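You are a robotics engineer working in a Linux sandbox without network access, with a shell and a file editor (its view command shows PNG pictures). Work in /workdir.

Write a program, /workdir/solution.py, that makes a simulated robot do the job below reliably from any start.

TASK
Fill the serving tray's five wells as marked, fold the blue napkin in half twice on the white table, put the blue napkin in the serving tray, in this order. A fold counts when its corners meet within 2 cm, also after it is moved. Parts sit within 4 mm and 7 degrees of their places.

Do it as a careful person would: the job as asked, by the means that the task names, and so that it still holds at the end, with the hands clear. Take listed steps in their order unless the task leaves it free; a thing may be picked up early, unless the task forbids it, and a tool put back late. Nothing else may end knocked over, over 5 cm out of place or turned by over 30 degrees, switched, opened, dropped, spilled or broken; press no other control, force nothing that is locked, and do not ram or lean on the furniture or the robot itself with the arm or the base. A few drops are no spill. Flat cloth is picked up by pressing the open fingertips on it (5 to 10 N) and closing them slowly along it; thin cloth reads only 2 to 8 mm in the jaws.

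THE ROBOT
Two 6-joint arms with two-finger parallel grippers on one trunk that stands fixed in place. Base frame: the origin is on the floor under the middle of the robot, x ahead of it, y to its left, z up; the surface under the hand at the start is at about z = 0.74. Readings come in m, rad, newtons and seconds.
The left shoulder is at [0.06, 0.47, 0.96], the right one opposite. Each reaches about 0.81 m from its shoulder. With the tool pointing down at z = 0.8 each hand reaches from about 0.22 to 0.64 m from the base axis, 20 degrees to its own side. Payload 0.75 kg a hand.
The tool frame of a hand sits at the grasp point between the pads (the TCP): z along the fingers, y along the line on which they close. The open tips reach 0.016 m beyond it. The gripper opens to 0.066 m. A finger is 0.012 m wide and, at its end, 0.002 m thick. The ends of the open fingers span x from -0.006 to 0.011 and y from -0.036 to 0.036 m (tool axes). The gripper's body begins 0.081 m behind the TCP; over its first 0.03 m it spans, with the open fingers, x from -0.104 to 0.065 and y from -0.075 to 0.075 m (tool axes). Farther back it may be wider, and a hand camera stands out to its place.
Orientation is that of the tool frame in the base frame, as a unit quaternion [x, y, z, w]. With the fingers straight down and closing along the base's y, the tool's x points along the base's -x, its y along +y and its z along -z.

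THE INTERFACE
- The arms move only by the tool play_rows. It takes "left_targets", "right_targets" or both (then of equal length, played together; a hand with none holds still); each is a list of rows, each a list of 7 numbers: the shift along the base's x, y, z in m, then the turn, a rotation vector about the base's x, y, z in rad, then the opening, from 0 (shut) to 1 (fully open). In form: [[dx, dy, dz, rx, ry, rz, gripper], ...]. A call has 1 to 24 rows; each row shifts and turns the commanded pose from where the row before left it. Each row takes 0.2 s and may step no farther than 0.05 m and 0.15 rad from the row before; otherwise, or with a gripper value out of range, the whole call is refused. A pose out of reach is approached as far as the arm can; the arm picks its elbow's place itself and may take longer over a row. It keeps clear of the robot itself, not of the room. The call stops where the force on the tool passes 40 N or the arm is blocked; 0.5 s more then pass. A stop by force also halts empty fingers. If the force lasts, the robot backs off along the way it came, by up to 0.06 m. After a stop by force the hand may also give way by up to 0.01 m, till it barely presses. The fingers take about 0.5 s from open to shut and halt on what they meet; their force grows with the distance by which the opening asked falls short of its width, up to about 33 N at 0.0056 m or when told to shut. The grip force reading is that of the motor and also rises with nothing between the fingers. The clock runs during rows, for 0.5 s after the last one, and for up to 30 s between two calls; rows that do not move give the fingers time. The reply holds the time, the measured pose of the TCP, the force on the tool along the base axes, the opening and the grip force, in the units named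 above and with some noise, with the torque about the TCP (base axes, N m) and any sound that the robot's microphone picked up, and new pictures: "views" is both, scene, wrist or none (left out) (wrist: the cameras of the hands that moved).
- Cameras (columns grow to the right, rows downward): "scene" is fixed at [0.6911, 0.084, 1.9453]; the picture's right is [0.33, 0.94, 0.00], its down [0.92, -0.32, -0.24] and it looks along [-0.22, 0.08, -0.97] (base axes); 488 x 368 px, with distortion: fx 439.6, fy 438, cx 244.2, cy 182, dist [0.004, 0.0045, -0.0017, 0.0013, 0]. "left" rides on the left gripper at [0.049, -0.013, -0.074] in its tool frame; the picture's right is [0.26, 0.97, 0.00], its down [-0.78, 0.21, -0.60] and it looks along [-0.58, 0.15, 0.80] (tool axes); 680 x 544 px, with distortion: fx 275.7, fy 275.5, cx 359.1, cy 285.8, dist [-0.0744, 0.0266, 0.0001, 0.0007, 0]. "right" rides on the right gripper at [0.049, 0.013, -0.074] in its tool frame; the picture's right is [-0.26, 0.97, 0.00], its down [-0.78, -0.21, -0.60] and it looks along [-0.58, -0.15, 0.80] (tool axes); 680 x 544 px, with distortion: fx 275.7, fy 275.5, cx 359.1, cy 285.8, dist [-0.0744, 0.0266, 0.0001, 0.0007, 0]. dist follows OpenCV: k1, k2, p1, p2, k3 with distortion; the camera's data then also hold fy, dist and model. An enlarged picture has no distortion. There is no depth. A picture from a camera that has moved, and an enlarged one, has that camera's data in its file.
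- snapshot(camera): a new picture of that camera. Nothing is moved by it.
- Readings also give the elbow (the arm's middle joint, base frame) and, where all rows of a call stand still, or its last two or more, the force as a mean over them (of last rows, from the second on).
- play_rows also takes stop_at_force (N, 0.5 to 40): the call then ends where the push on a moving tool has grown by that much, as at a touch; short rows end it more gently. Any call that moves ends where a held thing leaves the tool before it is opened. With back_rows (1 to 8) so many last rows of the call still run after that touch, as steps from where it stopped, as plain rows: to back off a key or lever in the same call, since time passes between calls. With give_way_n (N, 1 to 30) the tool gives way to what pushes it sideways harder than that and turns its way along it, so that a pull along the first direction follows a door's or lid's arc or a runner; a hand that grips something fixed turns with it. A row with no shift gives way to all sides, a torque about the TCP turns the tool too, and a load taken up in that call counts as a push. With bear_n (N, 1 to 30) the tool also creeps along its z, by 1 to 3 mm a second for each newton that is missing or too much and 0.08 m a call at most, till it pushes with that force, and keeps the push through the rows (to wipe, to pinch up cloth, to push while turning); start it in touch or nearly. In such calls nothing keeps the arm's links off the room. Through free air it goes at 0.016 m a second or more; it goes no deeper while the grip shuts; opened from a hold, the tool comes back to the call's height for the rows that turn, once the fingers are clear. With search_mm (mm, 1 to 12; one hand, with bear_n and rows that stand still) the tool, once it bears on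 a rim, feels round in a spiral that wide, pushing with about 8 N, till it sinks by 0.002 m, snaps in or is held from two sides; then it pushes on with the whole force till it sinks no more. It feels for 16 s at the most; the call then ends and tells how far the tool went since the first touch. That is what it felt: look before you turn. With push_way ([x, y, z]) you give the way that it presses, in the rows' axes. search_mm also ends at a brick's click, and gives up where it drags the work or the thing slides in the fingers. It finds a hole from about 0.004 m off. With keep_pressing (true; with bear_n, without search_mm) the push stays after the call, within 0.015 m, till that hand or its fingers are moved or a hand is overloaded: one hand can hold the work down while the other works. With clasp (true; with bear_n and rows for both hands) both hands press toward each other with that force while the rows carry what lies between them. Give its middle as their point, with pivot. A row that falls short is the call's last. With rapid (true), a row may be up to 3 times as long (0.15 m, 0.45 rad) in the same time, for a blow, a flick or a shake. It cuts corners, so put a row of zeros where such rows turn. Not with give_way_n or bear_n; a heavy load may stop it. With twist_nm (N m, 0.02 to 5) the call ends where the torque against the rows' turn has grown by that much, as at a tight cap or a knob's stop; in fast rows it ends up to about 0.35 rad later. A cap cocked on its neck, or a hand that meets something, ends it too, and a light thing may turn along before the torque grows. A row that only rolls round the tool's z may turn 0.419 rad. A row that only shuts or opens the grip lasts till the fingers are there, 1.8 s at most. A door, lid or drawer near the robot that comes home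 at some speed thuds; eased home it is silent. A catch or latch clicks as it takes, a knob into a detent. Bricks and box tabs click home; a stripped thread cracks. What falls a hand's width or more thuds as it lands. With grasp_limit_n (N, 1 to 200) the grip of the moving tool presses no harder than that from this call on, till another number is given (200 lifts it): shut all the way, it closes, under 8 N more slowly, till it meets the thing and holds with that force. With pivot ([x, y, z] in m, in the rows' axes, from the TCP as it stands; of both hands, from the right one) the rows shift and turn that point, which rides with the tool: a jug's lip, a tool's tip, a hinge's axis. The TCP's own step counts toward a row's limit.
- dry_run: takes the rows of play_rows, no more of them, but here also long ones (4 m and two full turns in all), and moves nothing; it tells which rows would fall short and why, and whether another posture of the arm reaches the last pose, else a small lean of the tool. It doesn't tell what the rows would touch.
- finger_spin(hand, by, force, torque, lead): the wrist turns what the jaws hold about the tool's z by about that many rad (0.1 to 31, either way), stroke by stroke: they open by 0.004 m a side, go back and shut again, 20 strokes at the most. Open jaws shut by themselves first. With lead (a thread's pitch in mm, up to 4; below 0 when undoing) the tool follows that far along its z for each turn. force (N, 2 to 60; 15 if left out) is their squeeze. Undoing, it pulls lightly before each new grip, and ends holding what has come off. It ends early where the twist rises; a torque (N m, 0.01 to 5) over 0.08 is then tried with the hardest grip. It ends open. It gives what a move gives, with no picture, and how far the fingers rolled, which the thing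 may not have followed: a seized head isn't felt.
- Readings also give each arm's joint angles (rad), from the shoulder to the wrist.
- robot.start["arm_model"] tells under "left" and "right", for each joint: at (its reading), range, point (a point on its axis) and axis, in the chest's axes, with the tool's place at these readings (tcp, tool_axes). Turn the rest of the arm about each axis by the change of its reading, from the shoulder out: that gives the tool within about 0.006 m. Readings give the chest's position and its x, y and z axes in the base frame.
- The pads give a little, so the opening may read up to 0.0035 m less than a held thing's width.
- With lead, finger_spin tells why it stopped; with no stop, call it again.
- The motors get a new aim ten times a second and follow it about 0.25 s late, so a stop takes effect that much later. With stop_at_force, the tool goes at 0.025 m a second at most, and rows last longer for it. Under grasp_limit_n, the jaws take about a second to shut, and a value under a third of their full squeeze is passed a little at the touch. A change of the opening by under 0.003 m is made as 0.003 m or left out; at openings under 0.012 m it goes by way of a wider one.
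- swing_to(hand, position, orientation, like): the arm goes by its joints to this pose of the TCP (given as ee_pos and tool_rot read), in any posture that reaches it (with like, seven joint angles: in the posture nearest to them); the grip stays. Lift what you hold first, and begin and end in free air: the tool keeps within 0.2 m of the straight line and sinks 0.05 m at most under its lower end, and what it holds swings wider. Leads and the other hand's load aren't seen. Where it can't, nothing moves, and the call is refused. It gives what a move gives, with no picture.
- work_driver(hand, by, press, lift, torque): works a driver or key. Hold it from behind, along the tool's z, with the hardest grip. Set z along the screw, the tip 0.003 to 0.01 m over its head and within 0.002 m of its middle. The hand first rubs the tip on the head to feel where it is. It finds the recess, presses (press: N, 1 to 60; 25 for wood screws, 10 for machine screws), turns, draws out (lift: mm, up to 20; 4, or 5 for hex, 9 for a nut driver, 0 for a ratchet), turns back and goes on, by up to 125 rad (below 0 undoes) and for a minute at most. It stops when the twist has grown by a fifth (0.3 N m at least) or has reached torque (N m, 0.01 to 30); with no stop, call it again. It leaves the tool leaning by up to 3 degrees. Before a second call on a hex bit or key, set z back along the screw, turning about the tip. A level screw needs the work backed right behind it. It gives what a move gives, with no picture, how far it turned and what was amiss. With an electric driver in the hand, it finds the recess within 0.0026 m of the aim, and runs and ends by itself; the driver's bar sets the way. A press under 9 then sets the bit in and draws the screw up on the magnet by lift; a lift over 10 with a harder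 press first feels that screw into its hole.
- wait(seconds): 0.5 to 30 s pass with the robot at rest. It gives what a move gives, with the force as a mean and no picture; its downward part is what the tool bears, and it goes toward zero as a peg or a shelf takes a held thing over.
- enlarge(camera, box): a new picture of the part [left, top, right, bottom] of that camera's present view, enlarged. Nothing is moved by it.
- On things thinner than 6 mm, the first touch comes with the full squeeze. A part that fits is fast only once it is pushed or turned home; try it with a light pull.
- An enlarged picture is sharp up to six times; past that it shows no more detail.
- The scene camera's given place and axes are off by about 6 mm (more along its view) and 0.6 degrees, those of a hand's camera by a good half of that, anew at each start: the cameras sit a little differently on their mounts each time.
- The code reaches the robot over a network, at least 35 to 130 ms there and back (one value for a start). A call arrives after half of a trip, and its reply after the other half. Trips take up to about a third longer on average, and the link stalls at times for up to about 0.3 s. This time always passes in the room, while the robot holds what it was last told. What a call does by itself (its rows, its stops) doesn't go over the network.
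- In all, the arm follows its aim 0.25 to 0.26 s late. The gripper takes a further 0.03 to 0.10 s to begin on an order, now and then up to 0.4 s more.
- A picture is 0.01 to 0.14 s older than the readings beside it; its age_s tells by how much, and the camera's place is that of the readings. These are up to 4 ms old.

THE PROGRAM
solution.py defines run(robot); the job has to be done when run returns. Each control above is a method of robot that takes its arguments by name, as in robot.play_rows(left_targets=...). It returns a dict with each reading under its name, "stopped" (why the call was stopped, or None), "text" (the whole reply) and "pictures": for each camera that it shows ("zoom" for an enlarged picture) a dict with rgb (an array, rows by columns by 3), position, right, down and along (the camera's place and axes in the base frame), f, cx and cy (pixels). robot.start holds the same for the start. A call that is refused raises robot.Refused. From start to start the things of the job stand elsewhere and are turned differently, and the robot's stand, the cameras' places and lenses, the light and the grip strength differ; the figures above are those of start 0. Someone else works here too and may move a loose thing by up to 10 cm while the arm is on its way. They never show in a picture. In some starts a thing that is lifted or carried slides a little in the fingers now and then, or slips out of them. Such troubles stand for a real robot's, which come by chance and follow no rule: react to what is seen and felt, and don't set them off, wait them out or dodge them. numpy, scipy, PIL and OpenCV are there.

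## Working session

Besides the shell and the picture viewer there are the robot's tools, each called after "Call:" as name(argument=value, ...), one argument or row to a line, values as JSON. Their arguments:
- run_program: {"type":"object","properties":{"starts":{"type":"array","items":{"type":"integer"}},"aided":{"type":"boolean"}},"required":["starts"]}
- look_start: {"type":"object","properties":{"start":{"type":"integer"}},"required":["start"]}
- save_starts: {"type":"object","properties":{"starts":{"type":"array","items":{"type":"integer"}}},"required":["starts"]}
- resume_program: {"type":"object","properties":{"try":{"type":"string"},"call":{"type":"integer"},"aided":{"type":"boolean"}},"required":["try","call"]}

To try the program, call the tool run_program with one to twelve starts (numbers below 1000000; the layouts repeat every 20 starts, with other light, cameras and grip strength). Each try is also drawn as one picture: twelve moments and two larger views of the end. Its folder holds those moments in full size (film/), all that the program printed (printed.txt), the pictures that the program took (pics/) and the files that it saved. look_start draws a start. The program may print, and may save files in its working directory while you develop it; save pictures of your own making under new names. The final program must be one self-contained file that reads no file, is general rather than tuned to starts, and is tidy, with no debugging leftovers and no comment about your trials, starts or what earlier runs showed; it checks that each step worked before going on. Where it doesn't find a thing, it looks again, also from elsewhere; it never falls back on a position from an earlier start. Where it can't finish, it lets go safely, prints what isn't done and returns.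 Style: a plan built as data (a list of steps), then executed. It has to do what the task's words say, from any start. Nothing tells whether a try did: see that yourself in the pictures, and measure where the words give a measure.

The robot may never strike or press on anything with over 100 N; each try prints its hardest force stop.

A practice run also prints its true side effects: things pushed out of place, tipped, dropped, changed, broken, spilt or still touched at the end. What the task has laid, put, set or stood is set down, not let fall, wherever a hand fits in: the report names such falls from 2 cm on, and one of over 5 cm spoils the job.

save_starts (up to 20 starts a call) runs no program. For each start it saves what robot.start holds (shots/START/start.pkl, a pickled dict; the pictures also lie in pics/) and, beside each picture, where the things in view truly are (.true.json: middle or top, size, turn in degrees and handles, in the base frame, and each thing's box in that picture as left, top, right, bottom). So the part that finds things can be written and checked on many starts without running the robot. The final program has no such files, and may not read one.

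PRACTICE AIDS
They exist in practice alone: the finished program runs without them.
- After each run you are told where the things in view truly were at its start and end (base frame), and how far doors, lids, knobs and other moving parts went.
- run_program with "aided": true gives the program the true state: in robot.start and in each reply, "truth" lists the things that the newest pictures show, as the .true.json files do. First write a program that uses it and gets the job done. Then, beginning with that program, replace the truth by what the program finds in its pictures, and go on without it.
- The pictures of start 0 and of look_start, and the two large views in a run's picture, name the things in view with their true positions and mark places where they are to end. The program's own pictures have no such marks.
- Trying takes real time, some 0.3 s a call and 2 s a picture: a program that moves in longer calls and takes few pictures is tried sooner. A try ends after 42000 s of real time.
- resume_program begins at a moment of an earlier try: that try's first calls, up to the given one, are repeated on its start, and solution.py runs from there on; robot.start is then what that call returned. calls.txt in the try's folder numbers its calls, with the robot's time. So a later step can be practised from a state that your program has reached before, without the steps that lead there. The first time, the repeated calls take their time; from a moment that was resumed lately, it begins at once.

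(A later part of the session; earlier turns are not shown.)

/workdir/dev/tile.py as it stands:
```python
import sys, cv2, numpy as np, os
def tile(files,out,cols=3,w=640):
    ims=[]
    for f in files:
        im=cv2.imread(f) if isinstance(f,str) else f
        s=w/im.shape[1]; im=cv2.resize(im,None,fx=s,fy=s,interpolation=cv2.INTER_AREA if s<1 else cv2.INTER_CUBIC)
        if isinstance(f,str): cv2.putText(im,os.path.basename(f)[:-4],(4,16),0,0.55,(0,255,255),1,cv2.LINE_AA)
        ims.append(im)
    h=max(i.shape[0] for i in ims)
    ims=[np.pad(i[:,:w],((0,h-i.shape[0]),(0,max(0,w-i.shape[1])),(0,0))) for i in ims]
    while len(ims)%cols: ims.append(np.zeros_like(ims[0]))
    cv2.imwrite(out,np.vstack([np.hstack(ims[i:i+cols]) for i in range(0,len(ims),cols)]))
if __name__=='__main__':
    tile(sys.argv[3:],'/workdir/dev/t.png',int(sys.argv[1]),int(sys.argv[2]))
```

```bash
cd /workdir && cat dev/base.py dev/scoop.py
```

```text
PARK = {"left": pose([0.24, 0.56, 1.0], pointing_down(0.0)), "right": pose([0.24, -0.50, 1.0], pointing_down(0.0))}
DOWN = [0, 0, -1]
def table_points(low=(0.24, -0.34), high=(0.72, 0.24)):
    return grid([low[0], high[0]], [low[1], high[1]], [TABLE_Z])
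def park(body, arms, yaw=0.0):
    body.move({a: [a.leaning(raised(a.tool @ pose([0, 0, -0.03]), max(0, 0.90 - a.tool[2, 3])), spare=0.015), pose(PARK[a.name][:3, 3], pointing_down(yaw * (1 if a.name == "right" else -1)))] for a in arms}, step=0.049)
def look(body, tag, height=CLOTH_Z, points=None):
    c = Cloth(body.scene_view(table_points() if points is None else points), height); nap(tag)
    f, sides = c.box(); note("seen", 1e3 * f[:2, 3], np.degrees(heading(f[:3, 0])).round(1), 1e3 * sides, round(c.share, 3), len(c.squares)); return c
class Grip:
    def __init__(s, tool, opening, inward=None, sweep=0.0, tilt=(0, 0), hover=0.012):
        s.tool, s.opening, s.inward, s.sweep, s.tilt, s.hover = tool, opening, np.zeros(3) if inward is None else inward, sweep, np.radians(tilt), hover
    def at(s, share):
        """pose when the fingers have come this share of their way"""
        angle = s.tilt[0] + share * (s.tilt[1] - s.tilt[0])
        return nudged(s.tool, np.r_[s.inward * s.sweep * share * s.opening / 2, angle * np.cross(s.inward, UP)], apply(s.tool, TIP))
def pinch(body, cloth, grips, force, tilt=0.9, via=None, lift=0.04, rows=11):
    body.move({a: (via or {}).get(a, []) + [a.leaning(raised(g.at(0), 0.08), g.tool[:3, 1], 0.004)] for a, g in grips.items()}, {a: g.opening for a, g in grips.items()}, rest=1, views="wrist")
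    for a in grips: a.take_bearings(body.hand_view(a), lambda eye: cloth.edges)
    goals = {}
    for a, g in grips.items():
        t = g.at(0); out = level(a.bearing(t[:3, 3]))
        goals[a] = nudged(t, np.r_[UP * g.hover - (0.0015 + 0.00045 * force) * out, np.radians(tilt) * np.cross(UP, out)], apply(t, TIP))
    body.settle(goals, within=(0.0015, 0.006), tries=3)
    body.grip({a: g.opening for a, g in grips.items()}, rows=10, bear_n=force, push_way=DOWN, views="wrist")
    for a, g in grips.items():
        t = g.at(0); e = gap(t, a.tool); note("pressed", a.name, 1e3 * e[:3], np.degrees(e[3:]))
    ways, widths = {}, {}
    for a, g in grips.items():
        widths[a] = list(np.linspace(g.opening, 0.013, rows + 1)[1:]) + [0.0] * 4
        ways[a] = [nudged(a.aim, gap(g.at(0), g.at(1 - w / g.opening))) @ pose([0.001 * ((i + 1) % 2), 0, 0]) for i, w in enumerate(widths[a])]
    body.play(ways, widths, bear_n=force, push_way=DOWN, views="wrist")
    for a, g in grips.items():
        e = gap(g.at(1), a.tool); note("closed", a.name, 1e3 * e[:3], np.degrees(e[3:]), "WIDTH", round(a.width * 1e3, 1))
    nap("closed")
    body.move({a: raised(a.tool, lift) for a in grips}, step=0.02, rest=1, views="wrist")
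    for a in grips: a.aim = a.reading
    return all(a.width > 0.0012 for a in grips)
def carry(body, spots, origin, end, length, roll, extra=0.03, over=0.0, ratio=1.18, release=0.02, taut=0.0, hook=None, rolling=False, ridge=0.022):
    rel = {a: inverse(origin) @ t for a, t in spots.items()}
    rel = {a: pose(t[:3, 3] + [0, np.sign(t[1, 3]) * taut / 2, 0], t) for a, t in rel.items()}
    def at(frame): return {a: a.leaning(frame @ rel[a], frame[:3, 1] if rolling else None, spare=0.012) for a in spots}
    def go(frames, step, **k):
        poses = [at(f) for f in frames]; body.move({a: [p[a] for p in poses] for a in spots}, step=step, **k)
    def back(d, h, r=0.0): return end @ pose([-d, 0, h], turn([0, r, 0]))
    run = ratio * length + extra; high = length + 0.02 + over
    top = raised(pose(origin[:3, 3] + [-0.02, 0, 0], origin), high); start = back(run, high, roll / 2)
    go([between(origin, top, 0.5), top] + [between(top, start, k / 4) for k in range(1, 5)], 0.025, rest=2, views="both"); nap("hanging")
    if hook: hook()
    down = [back(run, length + 0.02, roll / 2)] * (over > 0)
    go(down + [back((run + extra) / 2, length / 2 + 0.017, roll * 0.75), back(extra, 0.014, roll), back(0, 0.004, roll)], 0.018, rest=1)
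    for a in spots: a.aim = a.reading
    go([back(0, 0.012, roll)], 0.02, rest=1, views="both"); nap("laid")
    for a in spots: a.aim = a.reading
    body.grip({a: release for a in spots})
    go([back(-ridge, 0.018, roll / 2), back(-ridge - 0.008, 0.05), back(-0.02, 0.1)], 0.015, views="wrist")
def run(robot):
    try: trial(robot)
    except Trouble as t: say("TROUBLE", t)
    except Exception:
        import traceback; say("CRASH", traceback.format_exc())
        if LOG is None: raise
def corners(): return np.array(TRUTH["blue napkin"]["own_corners"]) * 1e3
def worst(tag):
    if not TRUTH: return 0
    c = corners(); w = np.linalg.norm(c[:, None] - c, axis=2).max(); say("WORST", tag, round(w), (c - c.mean(0)).round().astype(int)[:, :2].tolist()); return w
def fold1(body, end, opening=0.047, taut=0.0, yaw1=0.0, away=False, extra=0.03, twist=0.0, bias=0.0, left_opening=0.047, left_shift=0.0):
    L, R = body.left, body.right
    park(body, (L, R), 0.8); c = look(body, "start"); w = Weave(c); map_truth(c)
    pts = {a: apply(w.frame, w.at(bias + side * twist + left_shift * (side > 0), side * (HALF_SIDE - 0.018))) for a, side in ((L, 1), (R, -1))}
    across = heading(pts[R] - pts[L]); spots = {}
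    for a, yaw in ((L, across), (R, across + np.pi)):
        t = tip_at(pts[a], pointing_down(yaw)); spots[a] = a.leaning(t, t[:3, 1], 0.012)
    if not pinch(body, c, {a: Grip(t, left_opening if a is L else opening) for a, t in spots.items()}, 4): raise Trouble("FAILED pinch 1")
    carry(body, spots, flat((pts[L] + pts[R]) / 2, across - np.pi / 2 + np.pi * away), flat(np.add(end, (L.shift + R.shift)[:2] / 2), np.pi + yaw1 + np.pi * away), 0.181 - opening / 2, np.radians(15), taut=taut, extra=extra)
    return w

SEEN = [np.eye(3)[:2]]
def corner_of(outline, frame, signs, reach=0.035):
    local = apply(inverse(frame), outline)[:, :2] * signs
    near = local[np.linalg.norm(local - local[local.sum(1).argmax()], axis=1) < reach]
    return apply(frame, np.r_[near.max(0) * signs, 0])
def map_truth(c):
    if not TRUTH: return
    f = c.box()[0]; seen = np.array([corner_of(c.outline, f, np.array(s), 0.01)[:2] for s in ((-1, 1), (-1, -1), (1, -1), (1, 1))])
    SEEN[0] = cv2.estimateAffinePartial2D(corners()[:, :2] / 1e3, seen, method=cv2.LMEDS)[0]
    note("truth map residual", 1e3 * (seen_corners()[:, :2] - seen).ravel())
def seen_corners():
    c = corners() / 1e3; return np.c_[np.c_[c[:, :2], np.ones(4)] @ SEEN[0].T, c[:, 2]]
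HAND_BOXES = np.array([[[-0.026, -0.076, -0.098], [0.026, 0.076, -0.068]], [[-0.106, -0.023, -0.135], [-0.03, 0.023, -0.092]], [[0.02, -0.03, -0.088], [0.066, 0.03, -0.062]],
                       [[-0.03, -0.03, -0.23], [0.03, 0.03, -0.098]], [[-0.027, -0.06, -0.068], [0.027, 0.06, -0.04]]])
HAND_POINTS = np.concatenate([grid(*np.linspace(low, high, 5).T) for low, high in HAND_BOXES])
def clearance(one, other):
    p = apply(inverse(one) @ other, HAND_POINTS)[:, None]
    return np.linalg.norm(np.maximum(np.maximum(HAND_BOXES[:, 0] - p, p - HAND_BOXES[:, 1]), 0), axis=2).min()
def keep(name, view):
    pickle.dump({k: (v.astype(np.uint8) if k == "rgb" else v) for k, v in view.__dict__.items() if k != "_blurred"}, open(f"{name}.pkl", "wb"))
def caught(grip_arm, which):
    tip = apply(grip_arm.tool, TIP); c = seen_corners()[which]
    note("corners from the tip", (1e3 * (c - tip)).round().astype(int).tolist(), "width", round(1e3 * grip_arm.width, 1))
    return bool((c[:, 2] > tip[2] - 0.028).all() and (np.linalg.norm(c - tip, axis=1) < 0.05).all())
def approach(body, nears, goals):
    """comes to the goals without turning back, making up for the lag seen on the way"""
    body.move(nears, step=0.02, rest=1)
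    ways = {}
    for a, goal in goals.items():
        lag = gap(a.reading, a.aim); note("lag", a.name, 1e3 * lag[:3], np.degrees(lag[3:]))
        ways[a] = straight(a.aim, nudged(a.reading_for(goal), lag), 0.012); ways[a] += ways[a][-1:]
    body.play(ways, views="wrist")
    for a, goal in goals.items(): e = gap(goal, a.tool); note("arrived", a.name, 1e3 * e[:3], np.degrees(e[3:]))
def dustpan(arm, tip, way, lean, opening):
    """rear fingertip at tip; the fingers lean so that they point along the heading way"""
    ahead = level(way); tilt = turn(np.cross(ahead, UP) * lean)
    return tip_at(tip + tilt @ ahead * opening / 2, tilt @ pointing_down(way - np.pi / 2))
def rear_tip(arm, tool=None, width=None):
    tool = arm.tool if tool is None else tool
    return apply(tool, TIP + [0, -(arm.width if width is None else width) / 2, 0])
def border(outline, point, outward, width=0.008):
    """the outline's outermost place on the line through point along outward"""
    offsets = outline - point; near = abs(offsets @ np.cross(UP, outward)) < width; reach = offsets[near] @ outward
    return point + outward * np.median(reach[reach > reach.max() - 0.006])
def end_frame(outline, along, length=0.11):
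    """frame at the far corner of the end that along points to: y along, x across"""
    for _ in range(2):
        part = outline[outline @ along > (outline @ along).max() - length]
        box = cv2.boxPoints(cv2.minAreaRect(part[:, :2].astype(np.float32))); along = level(heading(along) + wrap(4 * (heading(box[1] - box[0]) - heading(along))) / 4)
    return along
def state(tag, arm, goal, axes):
    say("AT", tag, "tip off", 1e3 * axes @ (rear_tip(arm) - goal), "corners", (1e3 * (seen_corners() - rear_tip(arm) * [1, 1, 0] - UP * TABLE_Z) @ axes.T).round().astype(int).tolist(), "top", TRUTH["blue napkin"]["top_z"], "w", round(1e3 * arm.width, 1))
def glide(body, arm, tools, step, opening=None, force=None):
    coarse = [arm.aim] + body.route(arm, tools, step); angles = np.array([arm.angles_for(t) for t in coarse]); way = []
    for a, b, change in zip(coarse, coarse[1:], abs(np.diff(angles, axis=0)).max(1)):
        count = int(min(5, change // 0.22 + 1)); way += [between(a, b, (i + 1) / count) for i in range(count)]
    way += way[-1:]
    if force: way[-1] = way[-1] @ pose([0.001, 0, 0])
    body.play({arm: way}, None if opening is None else {arm: opening}, views="wrist", **(dict(bear_n=force, push_way=DOWN) if force else {}))
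class Hold:
    """a flat grip on the napkin's end: spot is the cloth's point at the fingertips, as it lay"""
    def __init__(s, arm, spot, across, inward, angle):
        s.arm, s.spot, s.across, s.inward = arm, spot, across, inward
        s.flat = dustpan(arm, spot, heading(across) + arm.hand * angle, np.pi / 2, 0)
    def at(s, point, flip, inward=None):
        """the tool with its tips at the point and the held edge turned up by flip"""
        yaw = 0 if inward is None else heading(inward) - heading(s.inward)
        return tip_at(point, turn(UP * yaw) @ turn(np.cross(UP, s.inward) * np.radians(flip)) @ s.flat[:3, :3])
def scoop(body, arm, c, v, via):
    frame, sides = c.box(); across, inward = frame[:3, 0], frame[:3, 1] * arm.hand; axes = np.array([across, inward, UP]); lean, w = np.radians(v["lean"]), v["opening"]
    middle = frame[:3, 3]; nose = border(c.outline, middle, -across); side = border(c.outline, nose + 0.02 * across, -inward)
    nose = border(c.outline, side + inward * v["entry"], -across)
    far = (c.outline[(c.outline - side) @ inward < 0.05] - nose) @ across; width = far.max(); note("nose", 1e3 * nose, "side", 1e3 * side, "width", 1e3 * width)
    def way(angle): return heading(across) + arm.hand * np.radians(angle)
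    first = way(v["first"]); ahead = level(way(v["first"] / 2)); start = nose - 0.014 * ahead
    body.move({arm: via}, {arm: w}); body.swing(arm, arm.reading_for(dustpan(arm, nose + 0.03 * across + UP * 0.11, way(v["first"] + 14 * (arm.hand < 0)), lean, w), -1), -1)
    body.move({arm: dustpan(arm, nose + 0.02 * across + UP * 0.07, way(v["first"] + 8 * (arm.hand < 0)), lean, w)}, rest=1, views="wrist")
    arm.take_bearings(body.hand_view(arm), lambda eye: c.edges)
    for h, back in ((0.028, 0.008), (0.010, 0.0)):
        glide(body, arm, [dustpan(arm, start - back * ahead + UP * h, first, lean, w)], 0.02); state("hover", arm, start, axes); arm.aim = arm.reading
    body.grip({arm: w}, rows=7, bear_n=v["force"], push_way=DOWN, views="wrist"); state("down", arm, start, axes)
    floor = rear_tip(arm)[2]
    def low(p, lift=0.0): return p * [1, 1, 0] + UP * (floor + lift)
    under = nose + v["under"] * ahead
    glide(body, arm, [dustpan(arm, low(under, v["dip"]), first, lean, w)], v["step"]); state("in", arm, under, axes)
    def along(a): return border(c.outline, nose + a * across, -inward, 0.012) + inward * (v["depth"] + v["hidden"] * a / 0.18)
    turned = way(v["plough"])
    glide(body, arm, [dustpan(arm, low(under + s * (along(0.045) - under), v["dip"] + s * v["rise"]), first + s * (turned - first), lean, w) for s in np.linspace(0, 1, 11)[1:]], 0.01); state("turned", arm, along(0.045), axes)
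    stops = np.linspace(0.045, width - v["from"], 5)[1:]
    glide(body, arm, [dustpan(arm, low(along(a), v["dip"] + v["rise"]), turned, lean, w) for a in stops], v["slide"]); state("slid", arm, along(stops[-1]), axes)
    grip = v["grip"]
    while grip > v["plough"] and arm.span(dustpan(arm, low(along(stops[-1]), 0.008), way(grip), np.radians(47), 0)) > LONGEST_SPAN - 0.006: grip -= 5
    if grip != v["plough"]:
        note("grip", grip); glide(body, arm, [dustpan(arm, low(along(stops[-1]), v["dip"] + v["rise"]), turned + s * (way(grip) - turned), lean, w) for s in np.linspace(0, 1, 1 + abs(grip - v["plough"]) // 4)[1:]], 0.01); turned = way(grip)
        state("round", arm, along(stops[-1]), axes)
    arm.aim = arm.reading
    spot = rear_tip(arm); widths = list(np.linspace(w, 0.013, 5)[1:]) + [0.0] * 3; shares = [0.3, 0.55, 0.8, 1, 1, 1, 1]
    tools = [dustpan(arm, spot + UP * max(0.002, floor + 0.009 - spot[2]) * s, turned, lean + s * (np.radians(47) - lean), x) for s, x in zip(shares, widths)]
    body.play({arm: [arm.reading_for(t) @ pose([0.001 * (i % 2), 0, 0]) for i, t in enumerate(tools)]}, {arm: widths}, views="wrist"); state("shut", arm, spot, axes)
    return Hold(arm, rear_tip(arm) * [1, 1, 0] + UP * TABLE_Z, across, inward, np.radians(grip))
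def lift(body, hold, which):
    arm = hold.arm; bearing = arm.bearing(hold.spot); now = heading(arm.tool[:3, 2])
    slack, lean, back = (0.3, 52, 0.0) if arm.hand > 0 else (0.05, 63, 0.012)
    glide(body, arm, [dustpan(arm, hold.spot + UP * 0.048 - back * level(bearing), bearing + np.clip(wrap(now - bearing), -slack, slack), np.radians(lean), 0)], 0.02); good = held(arm, which)
    up = arm.leaning(dustpan(arm, hold.spot + UP * 0.10 - 0.01 * hold.inward - back * level(bearing), bearing, np.radians(20), 0), spare=0.015)
    if not body.bend(arm, up, 1, views="wrist"): raise Trouble("wrist not back")
    return good and held(arm, which)
def let_go(body, arm, outward, opening=0.046):
    widths = [0.014, 0.025, 0.036, opening]
    body.play({arm: [nudged(arm.aim, np.r_[outward * (x / 2 + 0.003), 0, 0, 0]) for x in widths]}, {arm: widths}, views="wrist"); nap("opened")
    body.move({arm: [arm.leaning(raised(arm.tool, h), spare=0.004) for h in (0.03, 0.08)]}, step=0.02, views="wrist")
def spread(tag, along):
    c = seen_corners() * 1e3; w = np.linalg.norm(c[:, None] - c, axis=2).max(); axes = np.array([along, np.cross(along, UP), UP])
    say("SPREAD", tag, round(w), ((c - c.mean(0) * [1, 1, 0] - [0, 0, 740]) @ axes.T).round().astype(int).tolist()); return w
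def held(arm, which):
    c = seen_corners()[which]; say("HELD", (1e3 * (apply(inverse(arm.tool), c) - TIP)).round().astype(int).tolist(), "w", round(1e3 * arm.width, 1))
    return arm.width > 0.0008 and (np.linalg.norm(c - rear_tip(arm), axis=1) < 0.11).all() and (c[:, 2] > TABLE_Z + 0.01).all()
def fold2(body, v):
    R = body.right
    for attempt in range(2):
        park(body, (body.left, R) if attempt == 0 else (R,), 0.0); c = look(body, "fold1", TABLE_Z + 0.0035, table_points((0.26, -0.32), (0.6, 0.18))); before = seen_corners(); strip = c; spread("fold1", c.box()[0][:3, 1])
        hold = scoop(body, R, c, v, [pose([0.38, -0.26, 0.92], pointing_down(-0.8))]); spot, across, along = hold.spot, hold.across, hold.inward
        offset = before[[1, 2]].mean(0) - spot; e, d = offset @ across, -offset @ along; note("corner across, depth", 1e3 * e, 1e3 * d)
        def at(s, h, flip): return R.leaning(hold.at(spot + along * s + UP * h, flip, along), spare=0.018)
        if lift(body, hold, [1, 2]): break
        body.move({R: [at(-0.03, 0.06, 80), at(-0.05, 0.012, 70)]}, step=0.02); let_go(body, R, -along); v = {**v, **v["retry"]}
    else: raise Trouble("no flat grip")
    body.move({R: [at(-0.02, 0.16, 75), at(-0.03, 0.205, 80)]}, step=0.025, rest=1, views="wrist"); held(R, [1, 2])
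    body.move({R: [at(0.03, 0.185, 85), at(0.07, 0.155, 90)]}, step=0.025, rest=1, views="both")
    c = look(body, "drawn", TABLE_Z + 0.0035, table_points((0.26, -0.32), (0.6, 0.18))); along = end_frame(c.outline, along); across = np.cross(along, UP); note("heading", np.degrees(heading(along)))
    def goal(): return (seen_corners()[[0, 3]].mean(0) - (e + v["aside"]) * across - (d + v["extra"]) * along) * [1, 1, 0] + UP * TABLE_Z
    spot = goal(); note("goal", 1e3 * spot)
    body.move({R: [at(-0.075, 0.12, 90), at(-0.03, 0.065, (90 + v["last"]) / 2), at(-0.012, 0.035, v["last"])]}, step=0.018, rest=1, views="both"); spread("low", along); R.aim = R.reading; spot = goal()
    body.move({R: at(0, 0.009, v["last"])}, step=0.01, rest=2, views="both"); R.aim = R.reading; state("laid", R, spot, np.array([across, along, UP])); spread("laid", along)
    let_go(body, R, along); park(body, (R,), 0.0)
    c = look(body, "fold2", TABLE_Z + 0.012, table_points((0.26, -0.32), (0.6, 0.1))); spread("fold2", along); return strip, c
def transport(body, c, v):
    L = body.left
    for attempt in range(2):
        hold = scoop(body, L, c, v, [pose([0.38, 0.08, 0.94], pointing_down(-2.4))]); spot, inward = hold.spot, hold.inward; spread("shut", -inward)
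        def at(s, h, flip, side=0.0): return L.leaning(hold.at(spot + (inward + side * np.cross(UP, inward)) * s + UP * h, flip, inward), spare=0.008)
        if lift(body, hold, [0, 1, 2, 3]): break
        body.move({L: [at(-0.02, 0.06, 80), at(-0.04, 0.012, 70)]}, step=0.02); let_go(body, L, -inward); park(body, (L,), 0.0); v = {**v, **v["retry"]}
        c = look(body, "again", TABLE_Z + 0.006, table_points((0.26, -0.32), (0.6, 0.1))); spread("again", -inward)
    else: raise Trouble("no flat grip on four")
    body.move({L: [at(0.0, 0.2, 80), at(0.0, 0.27, 90)]}, step=0.03, rest=1, views="both"); held(L, [0, 1, 2, 3])
    spot, inward = np.array([0.345, 0.09, TABLE_Z]) + L.shift * [1, 1, 0], level(np.radians(-25)); k = -v["skew"]
    body.move({L: at(0.19, 0.26, 90, k)}, step=0.03, rest=1, views="both"); body.scene_view(table_points((0.3, -0.2), (0.6, 0.2)))
    body.move({L: [at(0.18, 0.2, 90, k), at(0.1, 0.1, 80, k), at(0.025, 0.024, 70, k), at(0, 0.012, 70)]}, step=0.018, rest=1, views="both"); L.aim = L.reading; spread("laid", -inward)
    let_go(body, L, -inward); park(body, (L,), 0.0)
    look(body, "moved", TABLE_Z + 0.006, table_points((0.26, -0.2), (0.6, 0.2))); spread("moved", -inward)
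```

```bash
cd /workdir && cat dev/ear2.py dev/optb.py dev/e13.py
```

```text
def find_ear(opened, weave, stack):
    """The frame of the turned-back corner: at its tip, x along its folded edge toward the closed corner; and how well it matches."""
    own = grid(np.arange(0.006, 0.13, 0.004), np.arange(0.004, 0.1, 0.004))
    own = own[own[:, 1] < 0.095 - 0.7 * own[:, 0]]
    pattern = opened.blueness_at(apply(weave.frame, weave.at(own[:, 1] + 0.003, HALF_SIDE - own[:, 0])))
    pattern = unit(pattern - pattern.mean())
    frame, sides = stack.box()
    root = apply(frame, [-sides[0] / 2, sides[1] / 2 - 0.008, 0])
    options = grid(np.radians(np.arange(30, 88, 1.0)), np.arange(0.156, 0.205, 0.003), np.radians(np.arange(-16, 16.1, 2)))
    ways = heading(-frame[:3, 1]) + options[:, 0]
    tips = root[:2] + options[:, 1:2] * np.c_[np.cos(ways), np.sin(ways)]
    back = -np.c_[np.cos(ways + options[:, 2]), np.sin(ways + options[:, 2])]
    points = tips[:, None] + own[:, :1] * back[:, None] + own[:, 1:] * (back[:, ::-1] * [-1, 1])[:, None]
    seen = np.concatenate([stack.blueness_at(part) for part in np.array_split(points, 8)])
    scores = unit(seen - seen.mean(1, keepdims=True)) @ pattern
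    best = scores.argmax(); note("ear", np.degrees(options[best, [0, 2]]), 1e3 * options[best, 1], round(scores[best], 2), round(scores[np.linalg.norm(tips - tips[best], axis=1) > 0.025].max(), 2))
    return flat(tips[best], heading(back[best])), root, scores[best]

def fix_ear(body, opened, weave, stack, v):
    L = body.left; frame, sides = stack.box(); across, along = frame[:3, 0], -frame[:3, 1]
    ear, root, score = find_ear(opened, weave, stack); inward = ear[:3, 1]; w = v["ear_opening"]; yaw = heading(-ear[:3, 0])
    if score < 0.6: raise Trouble("no ear seen")
    nose = apply(ear, [v["ear_from"], 0, 0]); first = nose + inward * (w / 2 - v["ear_out"]); last = nose + inward * v["ear_end"]
    def tool(point, yaw):
        t = tip_at(point, pointing_down(yaw)); return L.leaning(t, t[:3, 1], 0.012)
    body.move({L: [pose([0.40, 0.25, 0.96], pointing_down(-0.3)), tool(first + UP * 0.09, yaw)]}, {L: w}, rest=1, views="wrist")
    L.take_bearings(body.hand_view(L), lambda eye: stack.edges); force = v["ear_force"]; axes = np.array([-ear[:3, 0], inward, UP])
    for attempt in range(2):
        approach(body, {L: [tool(first + UP * 0.055, yaw), tool(first + UP * 0.038, yaw)]}, {L: tool(first + UP * 0.018, yaw)}); L.aim = L.reading
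        body.grip({L: w}, rows=7, bear_n=force, push_way=DOWN, views="wrist"); note("ear touched", 1e3 * axes @ (apply(L.tool, TIP) - first))
        widths = list(np.linspace(w, 0.013, 7)[1:]) + [0.0] * 3
        body.play({L: [nudged(L.aim, np.r_[(last - first + UP * v["ear_up"]) * (1 - x / w), 0, 0, 0]) @ pose([0.001 * (i % 2), 0, 0]) for i, x in enumerate(widths)]}, {L: widths}, views="wrist", **(dict(bear_n=force, push_way=DOWN) if v["ear_bear"] or attempt else {}))
        note("ear shut", 1e3 * axes @ (apply(L.tool, TIP) - last), round(1e3 * L.width, 1)); spread("ear shut", along); L.aim = L.reading
        body.move({L: tool(last + UP * 0.04 + 0.004 * inward, yaw)}, step=0.015, rest=1, views="both"); note("ear up", round(1e3 * L.width, 1)); spread("ear up", along)
        if L.width > 0.001: break
        body.grip({L: w}); force += 1
    else: raise Trouble("ear not caught")
    near = border(stack.outline, root + 0.15 * along + 0.03 * across, -across); side = border(stack.outline, near + 0.02 * across, along)
    goal = side - (v["ear_from"] + 0.002) * along + (v["ear_in"] - 0.02) * across; apex = root + 0.008 * across + 0.004 * along
    ends = [(heading(p - apex), np.linalg.norm(p - apex)) for p in (last, goal)]; note("ear arc", np.degrees([e[0] for e in ends]), 1e3 * np.array([e[1] for e in ends]))
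    def arc(s, h):
        angle, radius = np.array(ends[0]) + s * np.subtract(ends[1], ends[0])
        return tool(apex + level(angle) * np.sqrt(radius ** 2 - (h - 0.02) ** 2) + UP * h, yaw + s * (heading(along) - yaw))
    H = v["ear_high"]
    body.move({L: [arc(0.15, 0.6 * H + 0.02), arc(0.33, H), arc(0.5, H)]}, step=0.02, views="both")
    body.move({L: [arc(0.67, 0.95 * H), arc(0.85, 0.5 * H + 0.018), arc(0.96, 0.026), arc(1, 0.02)]}, step=0.015, rest=1, views="both"); L.aim = L.reading
    note("ear laid", 1e3 * (apply(L.tool, TIP) - goal) @ np.array([along, across, UP]).T); spread("ear laid", along)
    let_go(body, L, -across, 0.036); park(body, (L,), 0.0)
    c = look(body, "square", TABLE_Z + 0.008, table_points((0.24, -0.14), (0.6, 0.22))); spread("square", along); return c
def pan(tip, way, lean, opening):
    return dustpan(None, tip, way, np.radians(lean), opening)

def first_fold(body, v):
    """hangs the napkin by the middles of its side edges and lays it down doubled; the left hand ends with its lower finger under it"""
    L, R = body.left, body.right
    park(body, (L, R), 0.8); c = look(body, "start"); w = Weave(c); map_truth(c)
    pts = {L: apply(w.frame, w.at(0, HALF_SIDE - v["inset"])), R: apply(w.frame, w.at(0, 0.018 - HALF_SIDE))}
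    across = heading(pts[R] - pts[L]); spots = {}
    for a, yaw in ((L, across), (R, across + np.pi)):
        t = tip_at(pts[a], pointing_down(yaw, np.radians(v["beta"]) * (a is L))); spots[a] = a.leaning(t, t[:3, 1], 0.012)
    if not pinch(body, c, {a: Grip(t, 0.047) for a, t in spots.items()}, 4): raise Trouble("FAILED pinch 1")
    origin = flat((pts[L] + pts[R]) / 2, across - np.pi / 2); half = np.linalg.norm(pts[L] - pts[R]) / 2
    end = flat(np.add((v["x"], v["y"] - half), (L.shift + R.shift)[:2] / 2), np.pi)
    length, roll, extra = 0.1575, np.radians(15), 0.03
    rel = {a: inverse(origin) @ t for a, t in spots.items()}
    def at(frame): return {a: a.leaning(frame @ rel[a], None, spare=0.012) for a in spots}
    def back(d, h, r=0.0): return end @ pose([-d, 0, h], turn([0, r, 0]))
    run = 1.18 * length + extra; high = length + 0.02
    top = raised(pose(origin[:3, 3] + [-0.02, 0, 0], origin), high); start = back(run, high, roll / 2)
    poses = [at(f) for f in [between(origin, top, 0.5), top] + [between(top, start, k / 4) for k in range(1, 5)]]
    body.move({a: [p[a] for p in poses] for a in spots}, step=0.025, rest=2); nap("hanging")
    frames = [start]
    for f in (back((run + extra) / 2, length / 2 + 0.017, roll * 0.75), back(extra, 0.014, roll), back(0, 0.004, roll)): frames += straight(frames[-1], f, 0.018)
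    first = np.radians(v["first"]); frames = frames[1:]; tips = np.array([apply(at(f)[L], TIP) for f in frames]); cross = v["cross"]
    last = L.reading_for(pan(tips[-1], first, 44, 0), -1); wrist = L.angles_for(last, -1)[3:]
    errors = apply(L.aim, TIP) - apply(at(start)[L], TIP), apply(last, TIP) - tips[-1]
    tips = tips + np.linspace(*errors, len(tips)); rights = [R.reading_for(at(f)[R]) for f in frames]
    note("wrist", np.degrees(L.angles), "->", np.degrees(wrist))
    here = [apply(L.aim, TIP)] * (10 - cross)
    way = L.wrist_way(L.angles_for(L.aim), [wrist[0], 0.2, wrist[2]], here + list(tips[:cross]))
    body.play({L: way + way[-1:], R: [R.aim] * len(here) + rights[:cross]}, views="wrist"); note("wrist", np.degrees(L.angles))
    tip = apply(way[-1], TIP); angles = L.angles_for(way[-1], 1)
    over = L.wrist_way(angles, [wrist[0], -0.2, wrist[2]], [tip] * 2)[-1]
    body.swing(L, over, -1); note("wrist", np.degrees(L.angles), 1e3 * (apply(L.reading, TIP) - tip)); nap("swung")
    way = L.wrist_way(L.angles_for(over, -1), wrist, tips[cross:])
    body.play({L: way + way[-1:], R: rights[cross:]}, views="both"); note("wrist", np.degrees(L.angles)); nap("laid")
    if L.angles[4] > 0: raise Trouble("wrist did not bend over")
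    R.aim = R.reading; L.aim = L.reading
    def release():
        body.move({R: at(back(0, 0.012, roll))[R]}, step=0.02, rest=1); R.aim = R.reading; body.grip({R: 0.02})
        body.move({R: [at(f)[R] for f in (back(-0.022, 0.018, roll / 2), back(-0.03, 0.05), back(-0.02, 0.1))] + [pose([0.30, -0.40, 0.98], pointing_down(0.8))]}, step=0.025)
    if v["pin"] != "hold": release()
    return c, w, release

def slide(body, v, release):
    L, R = body.left, body.right; w, lean, first = v["opening"], v["lean"], np.radians(v["first"])
    c = look(body, "fold1", TABLE_Z + 0.0035, table_points((0.26, -0.36), (0.6, 0.14))); frame, sides = c.box(); across, inward = frame[:3, 0], -frame[:3, 1]; axes = np.array([across, inward, UP]); spread("fold1", inward)
    start = rear_tip(L); state("laid", L, start, axes)
    side = border(c.outline, frame[:3, 3] + 0.045 * across, -inward, 0.02); far = ((c.outline[(c.outline - side) @ inward < 0.05] - side) @ across).max()
    goal = side + (far - v["from"]) * across + v["depth"] * inward; note("side", 1e3 * side, "goal from start", 1e3 * axes @ (goal - start))
    if v["pin"] == "press":
        spot = side + 0.19 * inward + 0.0 * across; t = tip_at(spot, pointing_down(np.pi / 2 + heading(across))); t = R.leaning(t, t[:3, 1], 0.012)
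        body.move({R: [R.leaning(raised(t, 0.08)), raised(t, 0.016)]}, {R: 0.05}); R.aim = R.reading
        body.grip({R: 0.05}, rows=8, bear_n=3, push_way=DOWN, keep_pressing=True)
    ahead = level(first); low = start * [1, 1, 0] + UP * (TABLE_Z + 0.006) + v["advance"] * ahead
    widths = np.linspace(0.0, w, 6)[1:]
    tools = [pan(start + (low - start) * x / w, first, 44 + (lean - 44) * (x / w) ** 2, x) for x in widths]
    body.play({L: [L.reading_for(t) for t in tools + tools[-1:]]}, {L: [0.0] + list(np.maximum(widths, 0.013))}, views="wrist"); state("open", L, low, axes); L.aim = L.reading
    body.grip({L: w}, rows=6, bear_n=2, push_way=DOWN, views="wrist"); state("down", L, low, axes)
    here = rear_tip(L); floor = here[2]; plough = heading(across) - np.radians(v["plough"])
    def low(p): return p * [1, 1, 0] + UP * (floor + v["rise"])
    turned = here + 0.3 * (goal - here) + 0.7 * inward * ((goal - here) @ inward) * 0.5
    glide(body, L, [pan(low(here + s * (turned - here)), first + s * (plough - first), lean, w) for s in np.linspace(0, 1, 6)[1:]], v["slide"]); state("turned", L, turned, axes)
    glide(body, L, [pan(low(turned + s * (goal - turned)), plough, lean, w) for s in (0.5, 1)], v["slide"]); state("slid", L, goal, axes)
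    if v["grip"] != v["plough"]:
        more = np.radians(v["plough"] - v["grip"])
        glide(body, L, [pan(low(goal), plough + s * more, lean, w) for s in np.linspace(0, 1, 1 + abs(v["grip"] - v["plough"]) // 4)[1:]], 0.01); plough += more; state("round", L, goal, axes)
    L.aim = L.reading
    spot = rear_tip(L); widths = list(np.linspace(w, 0.013, 5)[1:]) + [0.0] * 3; shares = [0.3, 0.55, 0.8, 1, 1, 1, 1]
    tools = [pan(spot + UP * max(0.002, floor + 0.009 - spot[2]) * s, plough, lean + s * (47 - lean), x) for s, x in zip(shares, widths)]
    body.play({L: [L.reading_for(t) @ pose([0.001 * (i % 2), 0, 0]) for i, t in enumerate(tools)]}, {L: widths}, views="wrist"); state("shut", L, spot, axes)
    if v["pin"] == "hold": release()
    if v["pin"] == "press": body.move({R: [R.leaning(raised(R.tool, 0.09)), pose([0.30, -0.40, 0.98], pointing_down(0.8))]})
    return c, Hold(L, rear_tip(L) * [1, 1, 0] + UP * TABLE_Z, across, inward, np.radians(v["grip"]))

def flip(body, hold, v):
    L = body.left; spot, across, along = hold.spot, hold.across, hold.inward; before = seen_corners(); spread("shut", along)
    offset = before[[0, 3]].mean(0) - spot; e, d = offset @ across, -offset @ along; note("corner across, depth", 1e3 * e, 1e3 * d)
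    def at(s, h, flip): return L.leaning(hold.at(spot + along * s + UP * h, flip, along), spare=0.012)
    if not lift(body, hold, [0, 3]): raise Trouble("no flat grip")
    first = spot; spot = np.array([v["flip_x"], v["flip_y"], TABLE_Z]) + L.shift * [1, 1, 0]; mid = (first + spot) / 2
    body.move({L: [L.leaning(hold.at(mid + UP * 0.16, 75, along), spare=0.012), at(0, 0.205, 80)]}, step=0.025, rest=1, views="wrist"); held(L, [0, 3])
    body.move({L: [at(0.06, 0.185, 85), at(0.10, 0.155, 90)]}, step=0.025, rest=1, views="both")
    c = look(body, "drawn", TABLE_Z + 0.0035, table_points((0.24, -0.16), (0.6, 0.22))); along = end_frame(c.outline, along); across = np.cross(UP, along); note("heading", np.degrees(heading(along)))
    def goal(): return (seen_corners()[[1, 2]].mean(0) - (e + v["aside"]) * across - (d + v["extra"]) * along) * [1, 1, 0] + UP * TABLE_Z
    spot = goal(); note("goal", 1e3 * spot)
    body.move({L: [at(-0.075, 0.12, 90), at(-0.03, 0.065, 90), at(-0.012, 0.035, 90)]}, step=0.018, rest=1, views="both"); spread("low", along); L.aim = L.reading; spot = goal()
    body.move({L: at(0, 0.009, 90)}, step=0.01, rest=2, views="both"); L.aim = L.reading; state("laid", L, spot, np.array([across, along, UP])); spread("laid", along); note("lean", np.degrees(np.arccos(-L.tool[2, 2])))
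    widths = [0.014, 0.025, 0.036, 0.046]; outward = unit(L.tool[:3, 1] * np.sign(L.tool[:3, 1] @ along) * [1, 1, 0])
    tools = [L.leaning(nudged(L.tool, np.r_[outward * (x / 2 * v["follow"] + 0.003), 0, 0, 0]), spare=0.008) for x in widths]
    body.play({L: [L.reading_for(raised(t, x / 2 * abs(t[2, 1]))) for t, x in zip(tools, widths)]}, {L: widths}, views="wrist"); nap("opened")
    body.move({L: [L.leaning(raised(L.tool, h), spare=0.008) for h in (0.03, 0.08)]}, step=0.02, views="wrist"); park(body, (L,), 0.0)
    c = look(body, "fold2", TABLE_Z + 0.012, table_points((0.24, -0.14), (0.6, 0.22))); spread("fold2", along); return c
STARTS = [1, 2, 3, 5, 7, 8, 9, 10, 11, 12, 15, 19]
def trial(robot):
    s = start_number(); body = Body(Spy(robot)); k = STARTS.index(s)
    v = {"inset": (0.024, 0.030)[k % 2], "beta": (0, 15)[k % 4 == 3], "x": 0.364, "y": 0.045, "first": -42, "cross": (0, 6)[k // 3 % 2], "pin": ("none", "hold", "none")[k % 3],
         "opening": 0.055, "lean": 57, "from": 0.045, "depth": (0.021, 0.025)[k % 2], "advance": (0.004, 0.004, 0.012)[k % 3], "plough": 50, "grip": (62, 74)[k // 6], "rise": (0.001, 0.005)[k // 2 % 2], "slide": 0.008,
         "flip_x": 0.47, "flip_y": 0.148, "aside": 0.003, "extra": -0.009, "follow": 1.0,
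         "ear_opening": 0.040, "ear_from": 0.024, "ear_force": 1.5, "ear_bear": k % 2, "ear_up": 0.0, **({"ear_out": 0.008, "ear_end": -0.004}, {"ear_out": 0.012, "ear_end": 0.008})[k // 2 % 2], "ear_high": 0.065, "ear_in": 0.012}
    say("VARIANT", v)
    opened, weave, release = first_fold(body, v)
    strip, hold = slide(body, v, release)
    c = flip(body, hold, v)
    fix_ear(body, opened, weave, c, v)
```

```bash
cd /workdir && ls runs | grep 025 | head -20; ls runs/025_start1 runs/025_start1/pics | head -100; cat dev/pic.py dev/pic2.py dev/sum.py
```

```text
025_start1
025_start10
025_start11
025_start12
025_start15
025_start19
025_start2
025_start3
025_start5
025_start7
025_start8
025_start9
runs/025_start1:
calls.pkl
calls.txt
film
film.png
log.txt
pics
printed.txt
solution.py

runs/025_start1/pics:
000_left.json
000_left.png
000_right.json
000_right.png
000_scene.json
000_scene.png
002_zoom.json
002_zoom.png
003_left.json
003_left.png
003_right.json
003_right.png
009_left.json
009_left.png
009_right.json
009_right.png
010_left.json
010_left.png
010_right.json
010_right.png
012_left.json
012_left.png
012_right.json
012_right.png
015_left.json
015_left.png
015_right.json
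015_right.png
017_left.json
017_left.png
017_right.json
017_right.png
017_scene.json
017_scene.png
022_zoom.json
022_zoom.png
023_left.json
023_left.png
024_left.json
024_left.png
025_left.json
025_left.png
027_left.json
027_left.png
028_left.json
028_left.png
030_left.json
030_left.png
031_left.json
031_left.png
032_left.json
032_left.png
034_left.json
034_left.png
035_left.json
035_left.png
035_scene.json
035_scene.png
036_zoom.json
036_zoom.png
037_left.json
037_left.png
037_scene.json
037_scene.png
038_left.json
038_left.png
038_scene.json
038_scene.png
039_left.json
039_left.png
040_left.json
040_left.png
044_zoom.json
044_zoom.png
045_left.json
045_left.png
048_left.json
048_left.png
049_left.json
049_left.png
050_left.json
050_left.png
052_left.json
052_left.png
052_scene.json
052_scene.png
053_left.json
053_left.png
053_scene.json
"""usage: pic.py COLS WIDTH run:starts:kind:indices ...   e.g. 007:3,4:zoom:-1"""
import sys, glob, os, cv2; sys.path.insert(0,'/workdir/dev')
from tile import tile
if os.path.exists('/workdir/dev/t.png'): os.remove('/workdir/dev/t.png')
ims=[]
for a in sys.argv[3:]:
    run,starts,kinds,idx=a.split(':')
    for s in starts.split(','):
      for kind in kinds.split(','):
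        d=glob.glob(f'/workdir/runs/{run}_start{s}*')
        d=[x for x in d if x.endswith(f'start{s}')] or d
        fs=sorted(glob.glob(d[0]+f'/pics/*_{kind}.png'))
        for i in (range(len(fs)) if idx=='all' else map(int,idx.split(','))):
            if not -len(fs)<=i<len(fs): continue
            im=cv2.imread(fs[i]); im=cv2.LUT(im,((__import__('numpy').arange(256)/255)**0.8*255).astype('uint8')); cv2.putText(im,f's{s} {os.path.basename(fs[i])[:-4]}',(4,24),0,0.8*im.shape[1]/680,(0,255,255),2,cv2.LINE_AA); ims.append(im)
tile(ims,'/workdir/dev/t.png',int(sys.argv[1]),int(sys.argv[2]))
"""usage: pic2.py COLS WIDTH run:start:kind:call,call ... (pictures by call number, nearest at or after)"""
import sys, glob, os, cv2, numpy as np; sys.path.insert(0,'/workdir/dev')
from tile import tile
ims=[]
for a in sys.argv[3:]:
    run,starts,kind,idx=a.split(':')
    for s in starts.split(','):
        fs=sorted(glob.glob(f'/workdir/runs/{run}_start{s}/pics/*_{kind}.png'))
        for i in map(int,idx.split(',')):
            f=[x for x in fs if int(os.path.basename(x)[:3])>=i][0]
            im=cv2.LUT(cv2.imread(f),((np.arange(256)/255)**0.8*255).astype('uint8')); cv2.putText(im,f's{s} {os.path.basename(f)[:-4]}',(4,24),0,0.8*im.shape[1]/680,(0,255,255),2,cv2.LINE_AA); ims.append(im)
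tile(ims,'/workdir/dev/t.png',int(sys.argv[1]),int(sys.argv[2]))
import sys,re,glob
run=sys.argv[1]; pat=sys.argv[2] if len(sys.argv)>2 else '.'; 
for d in sorted(glob.glob(f'/workdir/runs/{run}_start*'),key=lambda x:int(x.split('start')[-1])):
    s=d.split('start')[-1]
    if len(sys.argv)>3 and s not in sys.argv[3].split(','): continue
    print('==',s)
    for l in open(d+'/log.txt'):
        if re.search(pat,l):
            m=re.match(r'\s*NAPKIN (.*?) (\[\[.*\]\]) (\S+) (\S+) d03.*d13 (.*)',l)
            if m:
                c=eval(m.group(2)); print('  ',m.group(1).ljust(8),' '.join('%d,%d,%d'%(p[0],p[1],p[2]-740) for p in c),'| d',*m.group(5).split()[:2])
            else: print('  ',l.strip()[:230])
```

```bash
cd /workdir && python3 dev/pic.py 6 330 025:1,2,3,5,8,9:zoom:1,2,3,4 && python3 dev/sum.py 025 'SPREAD (fold1|shut|laid|fold2|square)' | head -90
```

```text
== 1
   SPREAD fold1 370 [[-185, -2, 1], [180, -2, 1], [185, -3, 1], [-180, 7, 2]]
   SPREAD shut 367 [[-183, -2, 7], [177, -2, 1], [184, -2, 1], [-178, 5, 8]]
   SPREAD laid 64 [[-14, 2, 58], [8, -5, 1], [14, -5, 1], [-7, 8, 54]]
   SPREAD fold2 40 [[16, -10, 3], [-21, 5, 0], [-14, 4, 1], [18, 0, 4]]
   SPREAD square 75 [[28, 15, 1], [-31, -20, 1], [-25, -21, 1], [28, 27, 1]]
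== 2
   SPREAD fold1 368 [[-183, -12, 1], [182, 2, 1], [184, 3, 1], [-183, 7, 2]]
   SPREAD shut 370 [[-172, -62, 1], [168, 53, 1], [180, 53, 1], [-175, -45, 2]]
== 3
   SPREAD fold1 363 [[-182, -3, 1], [180, -4, 1], [182, -5, 2], [-179, 12, 2]]
   SPREAD shut 364 [[-182, -8, 4], [179, 3, 1], [182, 1, 2], [-179, 4, 6]]
   SPREAD laid 60 [[-23, -5, 46], [14, -1, 1], [17, -2, 2], [-9, 8, 46]]
   SPREAD fold2 22 [[9, -9, 2], [-10, 2, 1], [-7, 1, 1], [9, 6, 1]]
   SPREAD square 126 [[33, 41, 1], [-31, -51, 1], [-28, -52, 2], [26, 62, 1]]
== 5
   SPREAD fold1 367 [[-184, -5, 1], [180, -3, 1], [183, -3, 1], [-180, 11, 2]]
   SPREAD shut 366 [[-184, 0, 5], [177, -6, 1], [182, -6, 1], [-176, 11, 8]]
   SPREAD laid 67 [[-25, -6, 48], [18, -1, 1], [22, 0, 1], [-15, 7, 44]]
   SPREAD fold2 19 [[0, -13, 1], [-3, 5, 1], [0, 6, 1], [3, 2, 2]]
   SPREAD square 143 [[52, 92, 1], [-21, -29, 1], [-16, -28, 1], [-15, -35, 3]]
== 7
   SPREAD fold1 367 [[-184, -5, 1], [180, -2, 1], [183, -1, 2], [-179, 8, 2]]
   SPREAD shut 368 [[-185, -3, 4], [180, -5, 1], [183, -1, 1], [-178, 9, 7]]
   SPREAD laid 46 [[-13, -5, 44], [4, -2, 1], [8, -1, 3], [1, 8, 39]]
   SPREAD fold2 27 [[11, -8, 4], [-14, 0, 1], [-10, 3, 1], [13, 6, 3]]
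   SPREAD square 32 [[12, -4, 1], [-15, -4, 1], [-11, -2, 1], [14, 10, 1]]
== 8
   SPREAD fold1 365 [[-182, -6, 1], [179, -6, 1], [183, -4, 1], [-179, 16, 2]]
   SPREAD shut 363 [[-182, -7, 5], [178, -2, 1], [181, -1, 1], [-178, 10, 11]]
   SPREAD laid 63 [[-14, -4, 59], [9, -4, 1], [11, -4, 1], [-7, 12, 54]]
   SPREAD fold2 40 [[16, -15, 3], [-19, 4, 0], [-17, 4, 1], [20, 7, 8]]
   SPREAD square 69 [[22, -6, 1], [-26, -12, 1], [-24, -12, 1], [28, 30, 1]]
== 9
   SPREAD fold1 369 [[-185, 1, 1], [179, -7, 1], [184, -5, 1], [-178, 11, 2]]
   SPREAD shut 368 [[-185, 2, 5], [179, -7, 1], [184, -5, 1], [-178, 9, 8]]
   SPREAD laid 64 [[-24, -1, 49], [13, -5, 1], [19, -3, 1], [-8, 9, 46]]
   SPREAD fold2 16 [[5, -7, 1], [-7, 3, 1], [-2, 5, 1], [4, -2, 1]]
   SPREAD square 43 [[13, 10, 1], [-14, -16, 1], [-8, -14, 1], [10, 20, 1]]
== 10
   SPREAD fold1 367 [[-183, -11, 1], [182, 8, 1], [184, 5, 2], [-183, -2, 2]]
   SPREAD shut 367 [[-184, -9, 7], [180, 5, 1], [183, 4, 2], [-179, 0, 12]]
   SPREAD laid 65 [[-36, -3, 34], [19, 1, 1], [21, -2, 2], [-5, 4, 47]]
   SPREAD fold2 25 [[8, -10, 6], [-10, 6, 1], [-8, 3, 1], [10, 0, 4]]
   SPREAD square 137 [[38, 44, 2], [-37, -52, 1], [-35, -55, 2], [34, 63, 1]]
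== 11
   SPREAD fold1 363 [[-182, -4, 1], [178, -1, 1], [181, -4, 2], [-178, 9, 2]]
   SPREAD shut 363 [[-182, -4, 4], [177, 1, 1], [181, -1, 2], [-176, 5, 7]]
   SPREAD laid 46 [[-11, -3, 43], [5, -2, 1], [9, -4, 2], [-2, 8, 36]]
   SPREAD fold2 26 [[9, -4, 3], [-13, -1, 1], [-9, -3, 2], [12, 8, 3]]
   SPREAD square 31 [[10, -2, 2], [-14, -3, 1], [-11, -5, 2], [14, 11, 1]]
== 12
   SPREAD fold1 365 [[-182, -4, 1], [179, -5, 1], [182, -4, 1], [-179, 13, 2]]
   SPREAD shut 366 [[-183, -4, 5], [179, -3, 1], [182, -2, 1], [-178, 9, 12]]
   SPREAD laid 60 [[-18, -6, 50], [12, -2, 1], [15, -1, 1], [-9, 9, 46]]
   SPREAD fold2 17 [[5, -10, 1], [-8, 1, 1], [-5, 2, 1], [7, 6, 2]]
   SPREAD square 54 [[20, 4, 1], [-22, -12, 1], [-19, -12, 1], [22, 20, 1]]
== 15
   SPREAD fold1 365 [[-182, -12, 1], [178, 6, 1], [182, 4, 2], [-179, 2, 2]]
   SPREAD shut 367 [[-183, -11, 5], [177, 6, 1], [183, 5, 1], [-178, 0, 9]]
   SPREAD laid 48 [[-11, -1, 44], [6, -4, 1], [11, -7, 2], [-6, 12, 42]]
   SPREAD fold2 43 [[19, -3, 9], [-22, -1, 1], [-17, -3, 1], [20, 8, 2]]
   SPREAD square 57 [[24, 5, 1], [-26, -9, 1], [-22, -13, 2], [24, 17, 1]]
== 19
   SPREAD fold1 363 [[-181, -2, 1], [177, -5, 1], [181, -4, 1], [-177, 11, 2]]
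   SPREAD shut 359 [[-180, 1, 8], [175, -7, 1], [179, -6, 1], [-174, 12, 12]]
   SPREAD laid 74 [[-31, -6, 48], [22, 0, 1], [26, 1, 1], [-16, 6, 49]]
   SPREAD fold2 18 [[1, -12, 1], [-4, 5, 1], [0, 6, 1], [3, 1, 2]]
   SPREAD square 26 [[9, -2, 1], [-10, -6, 1], [-7, -5, 1], [8, 13, 1]]
```

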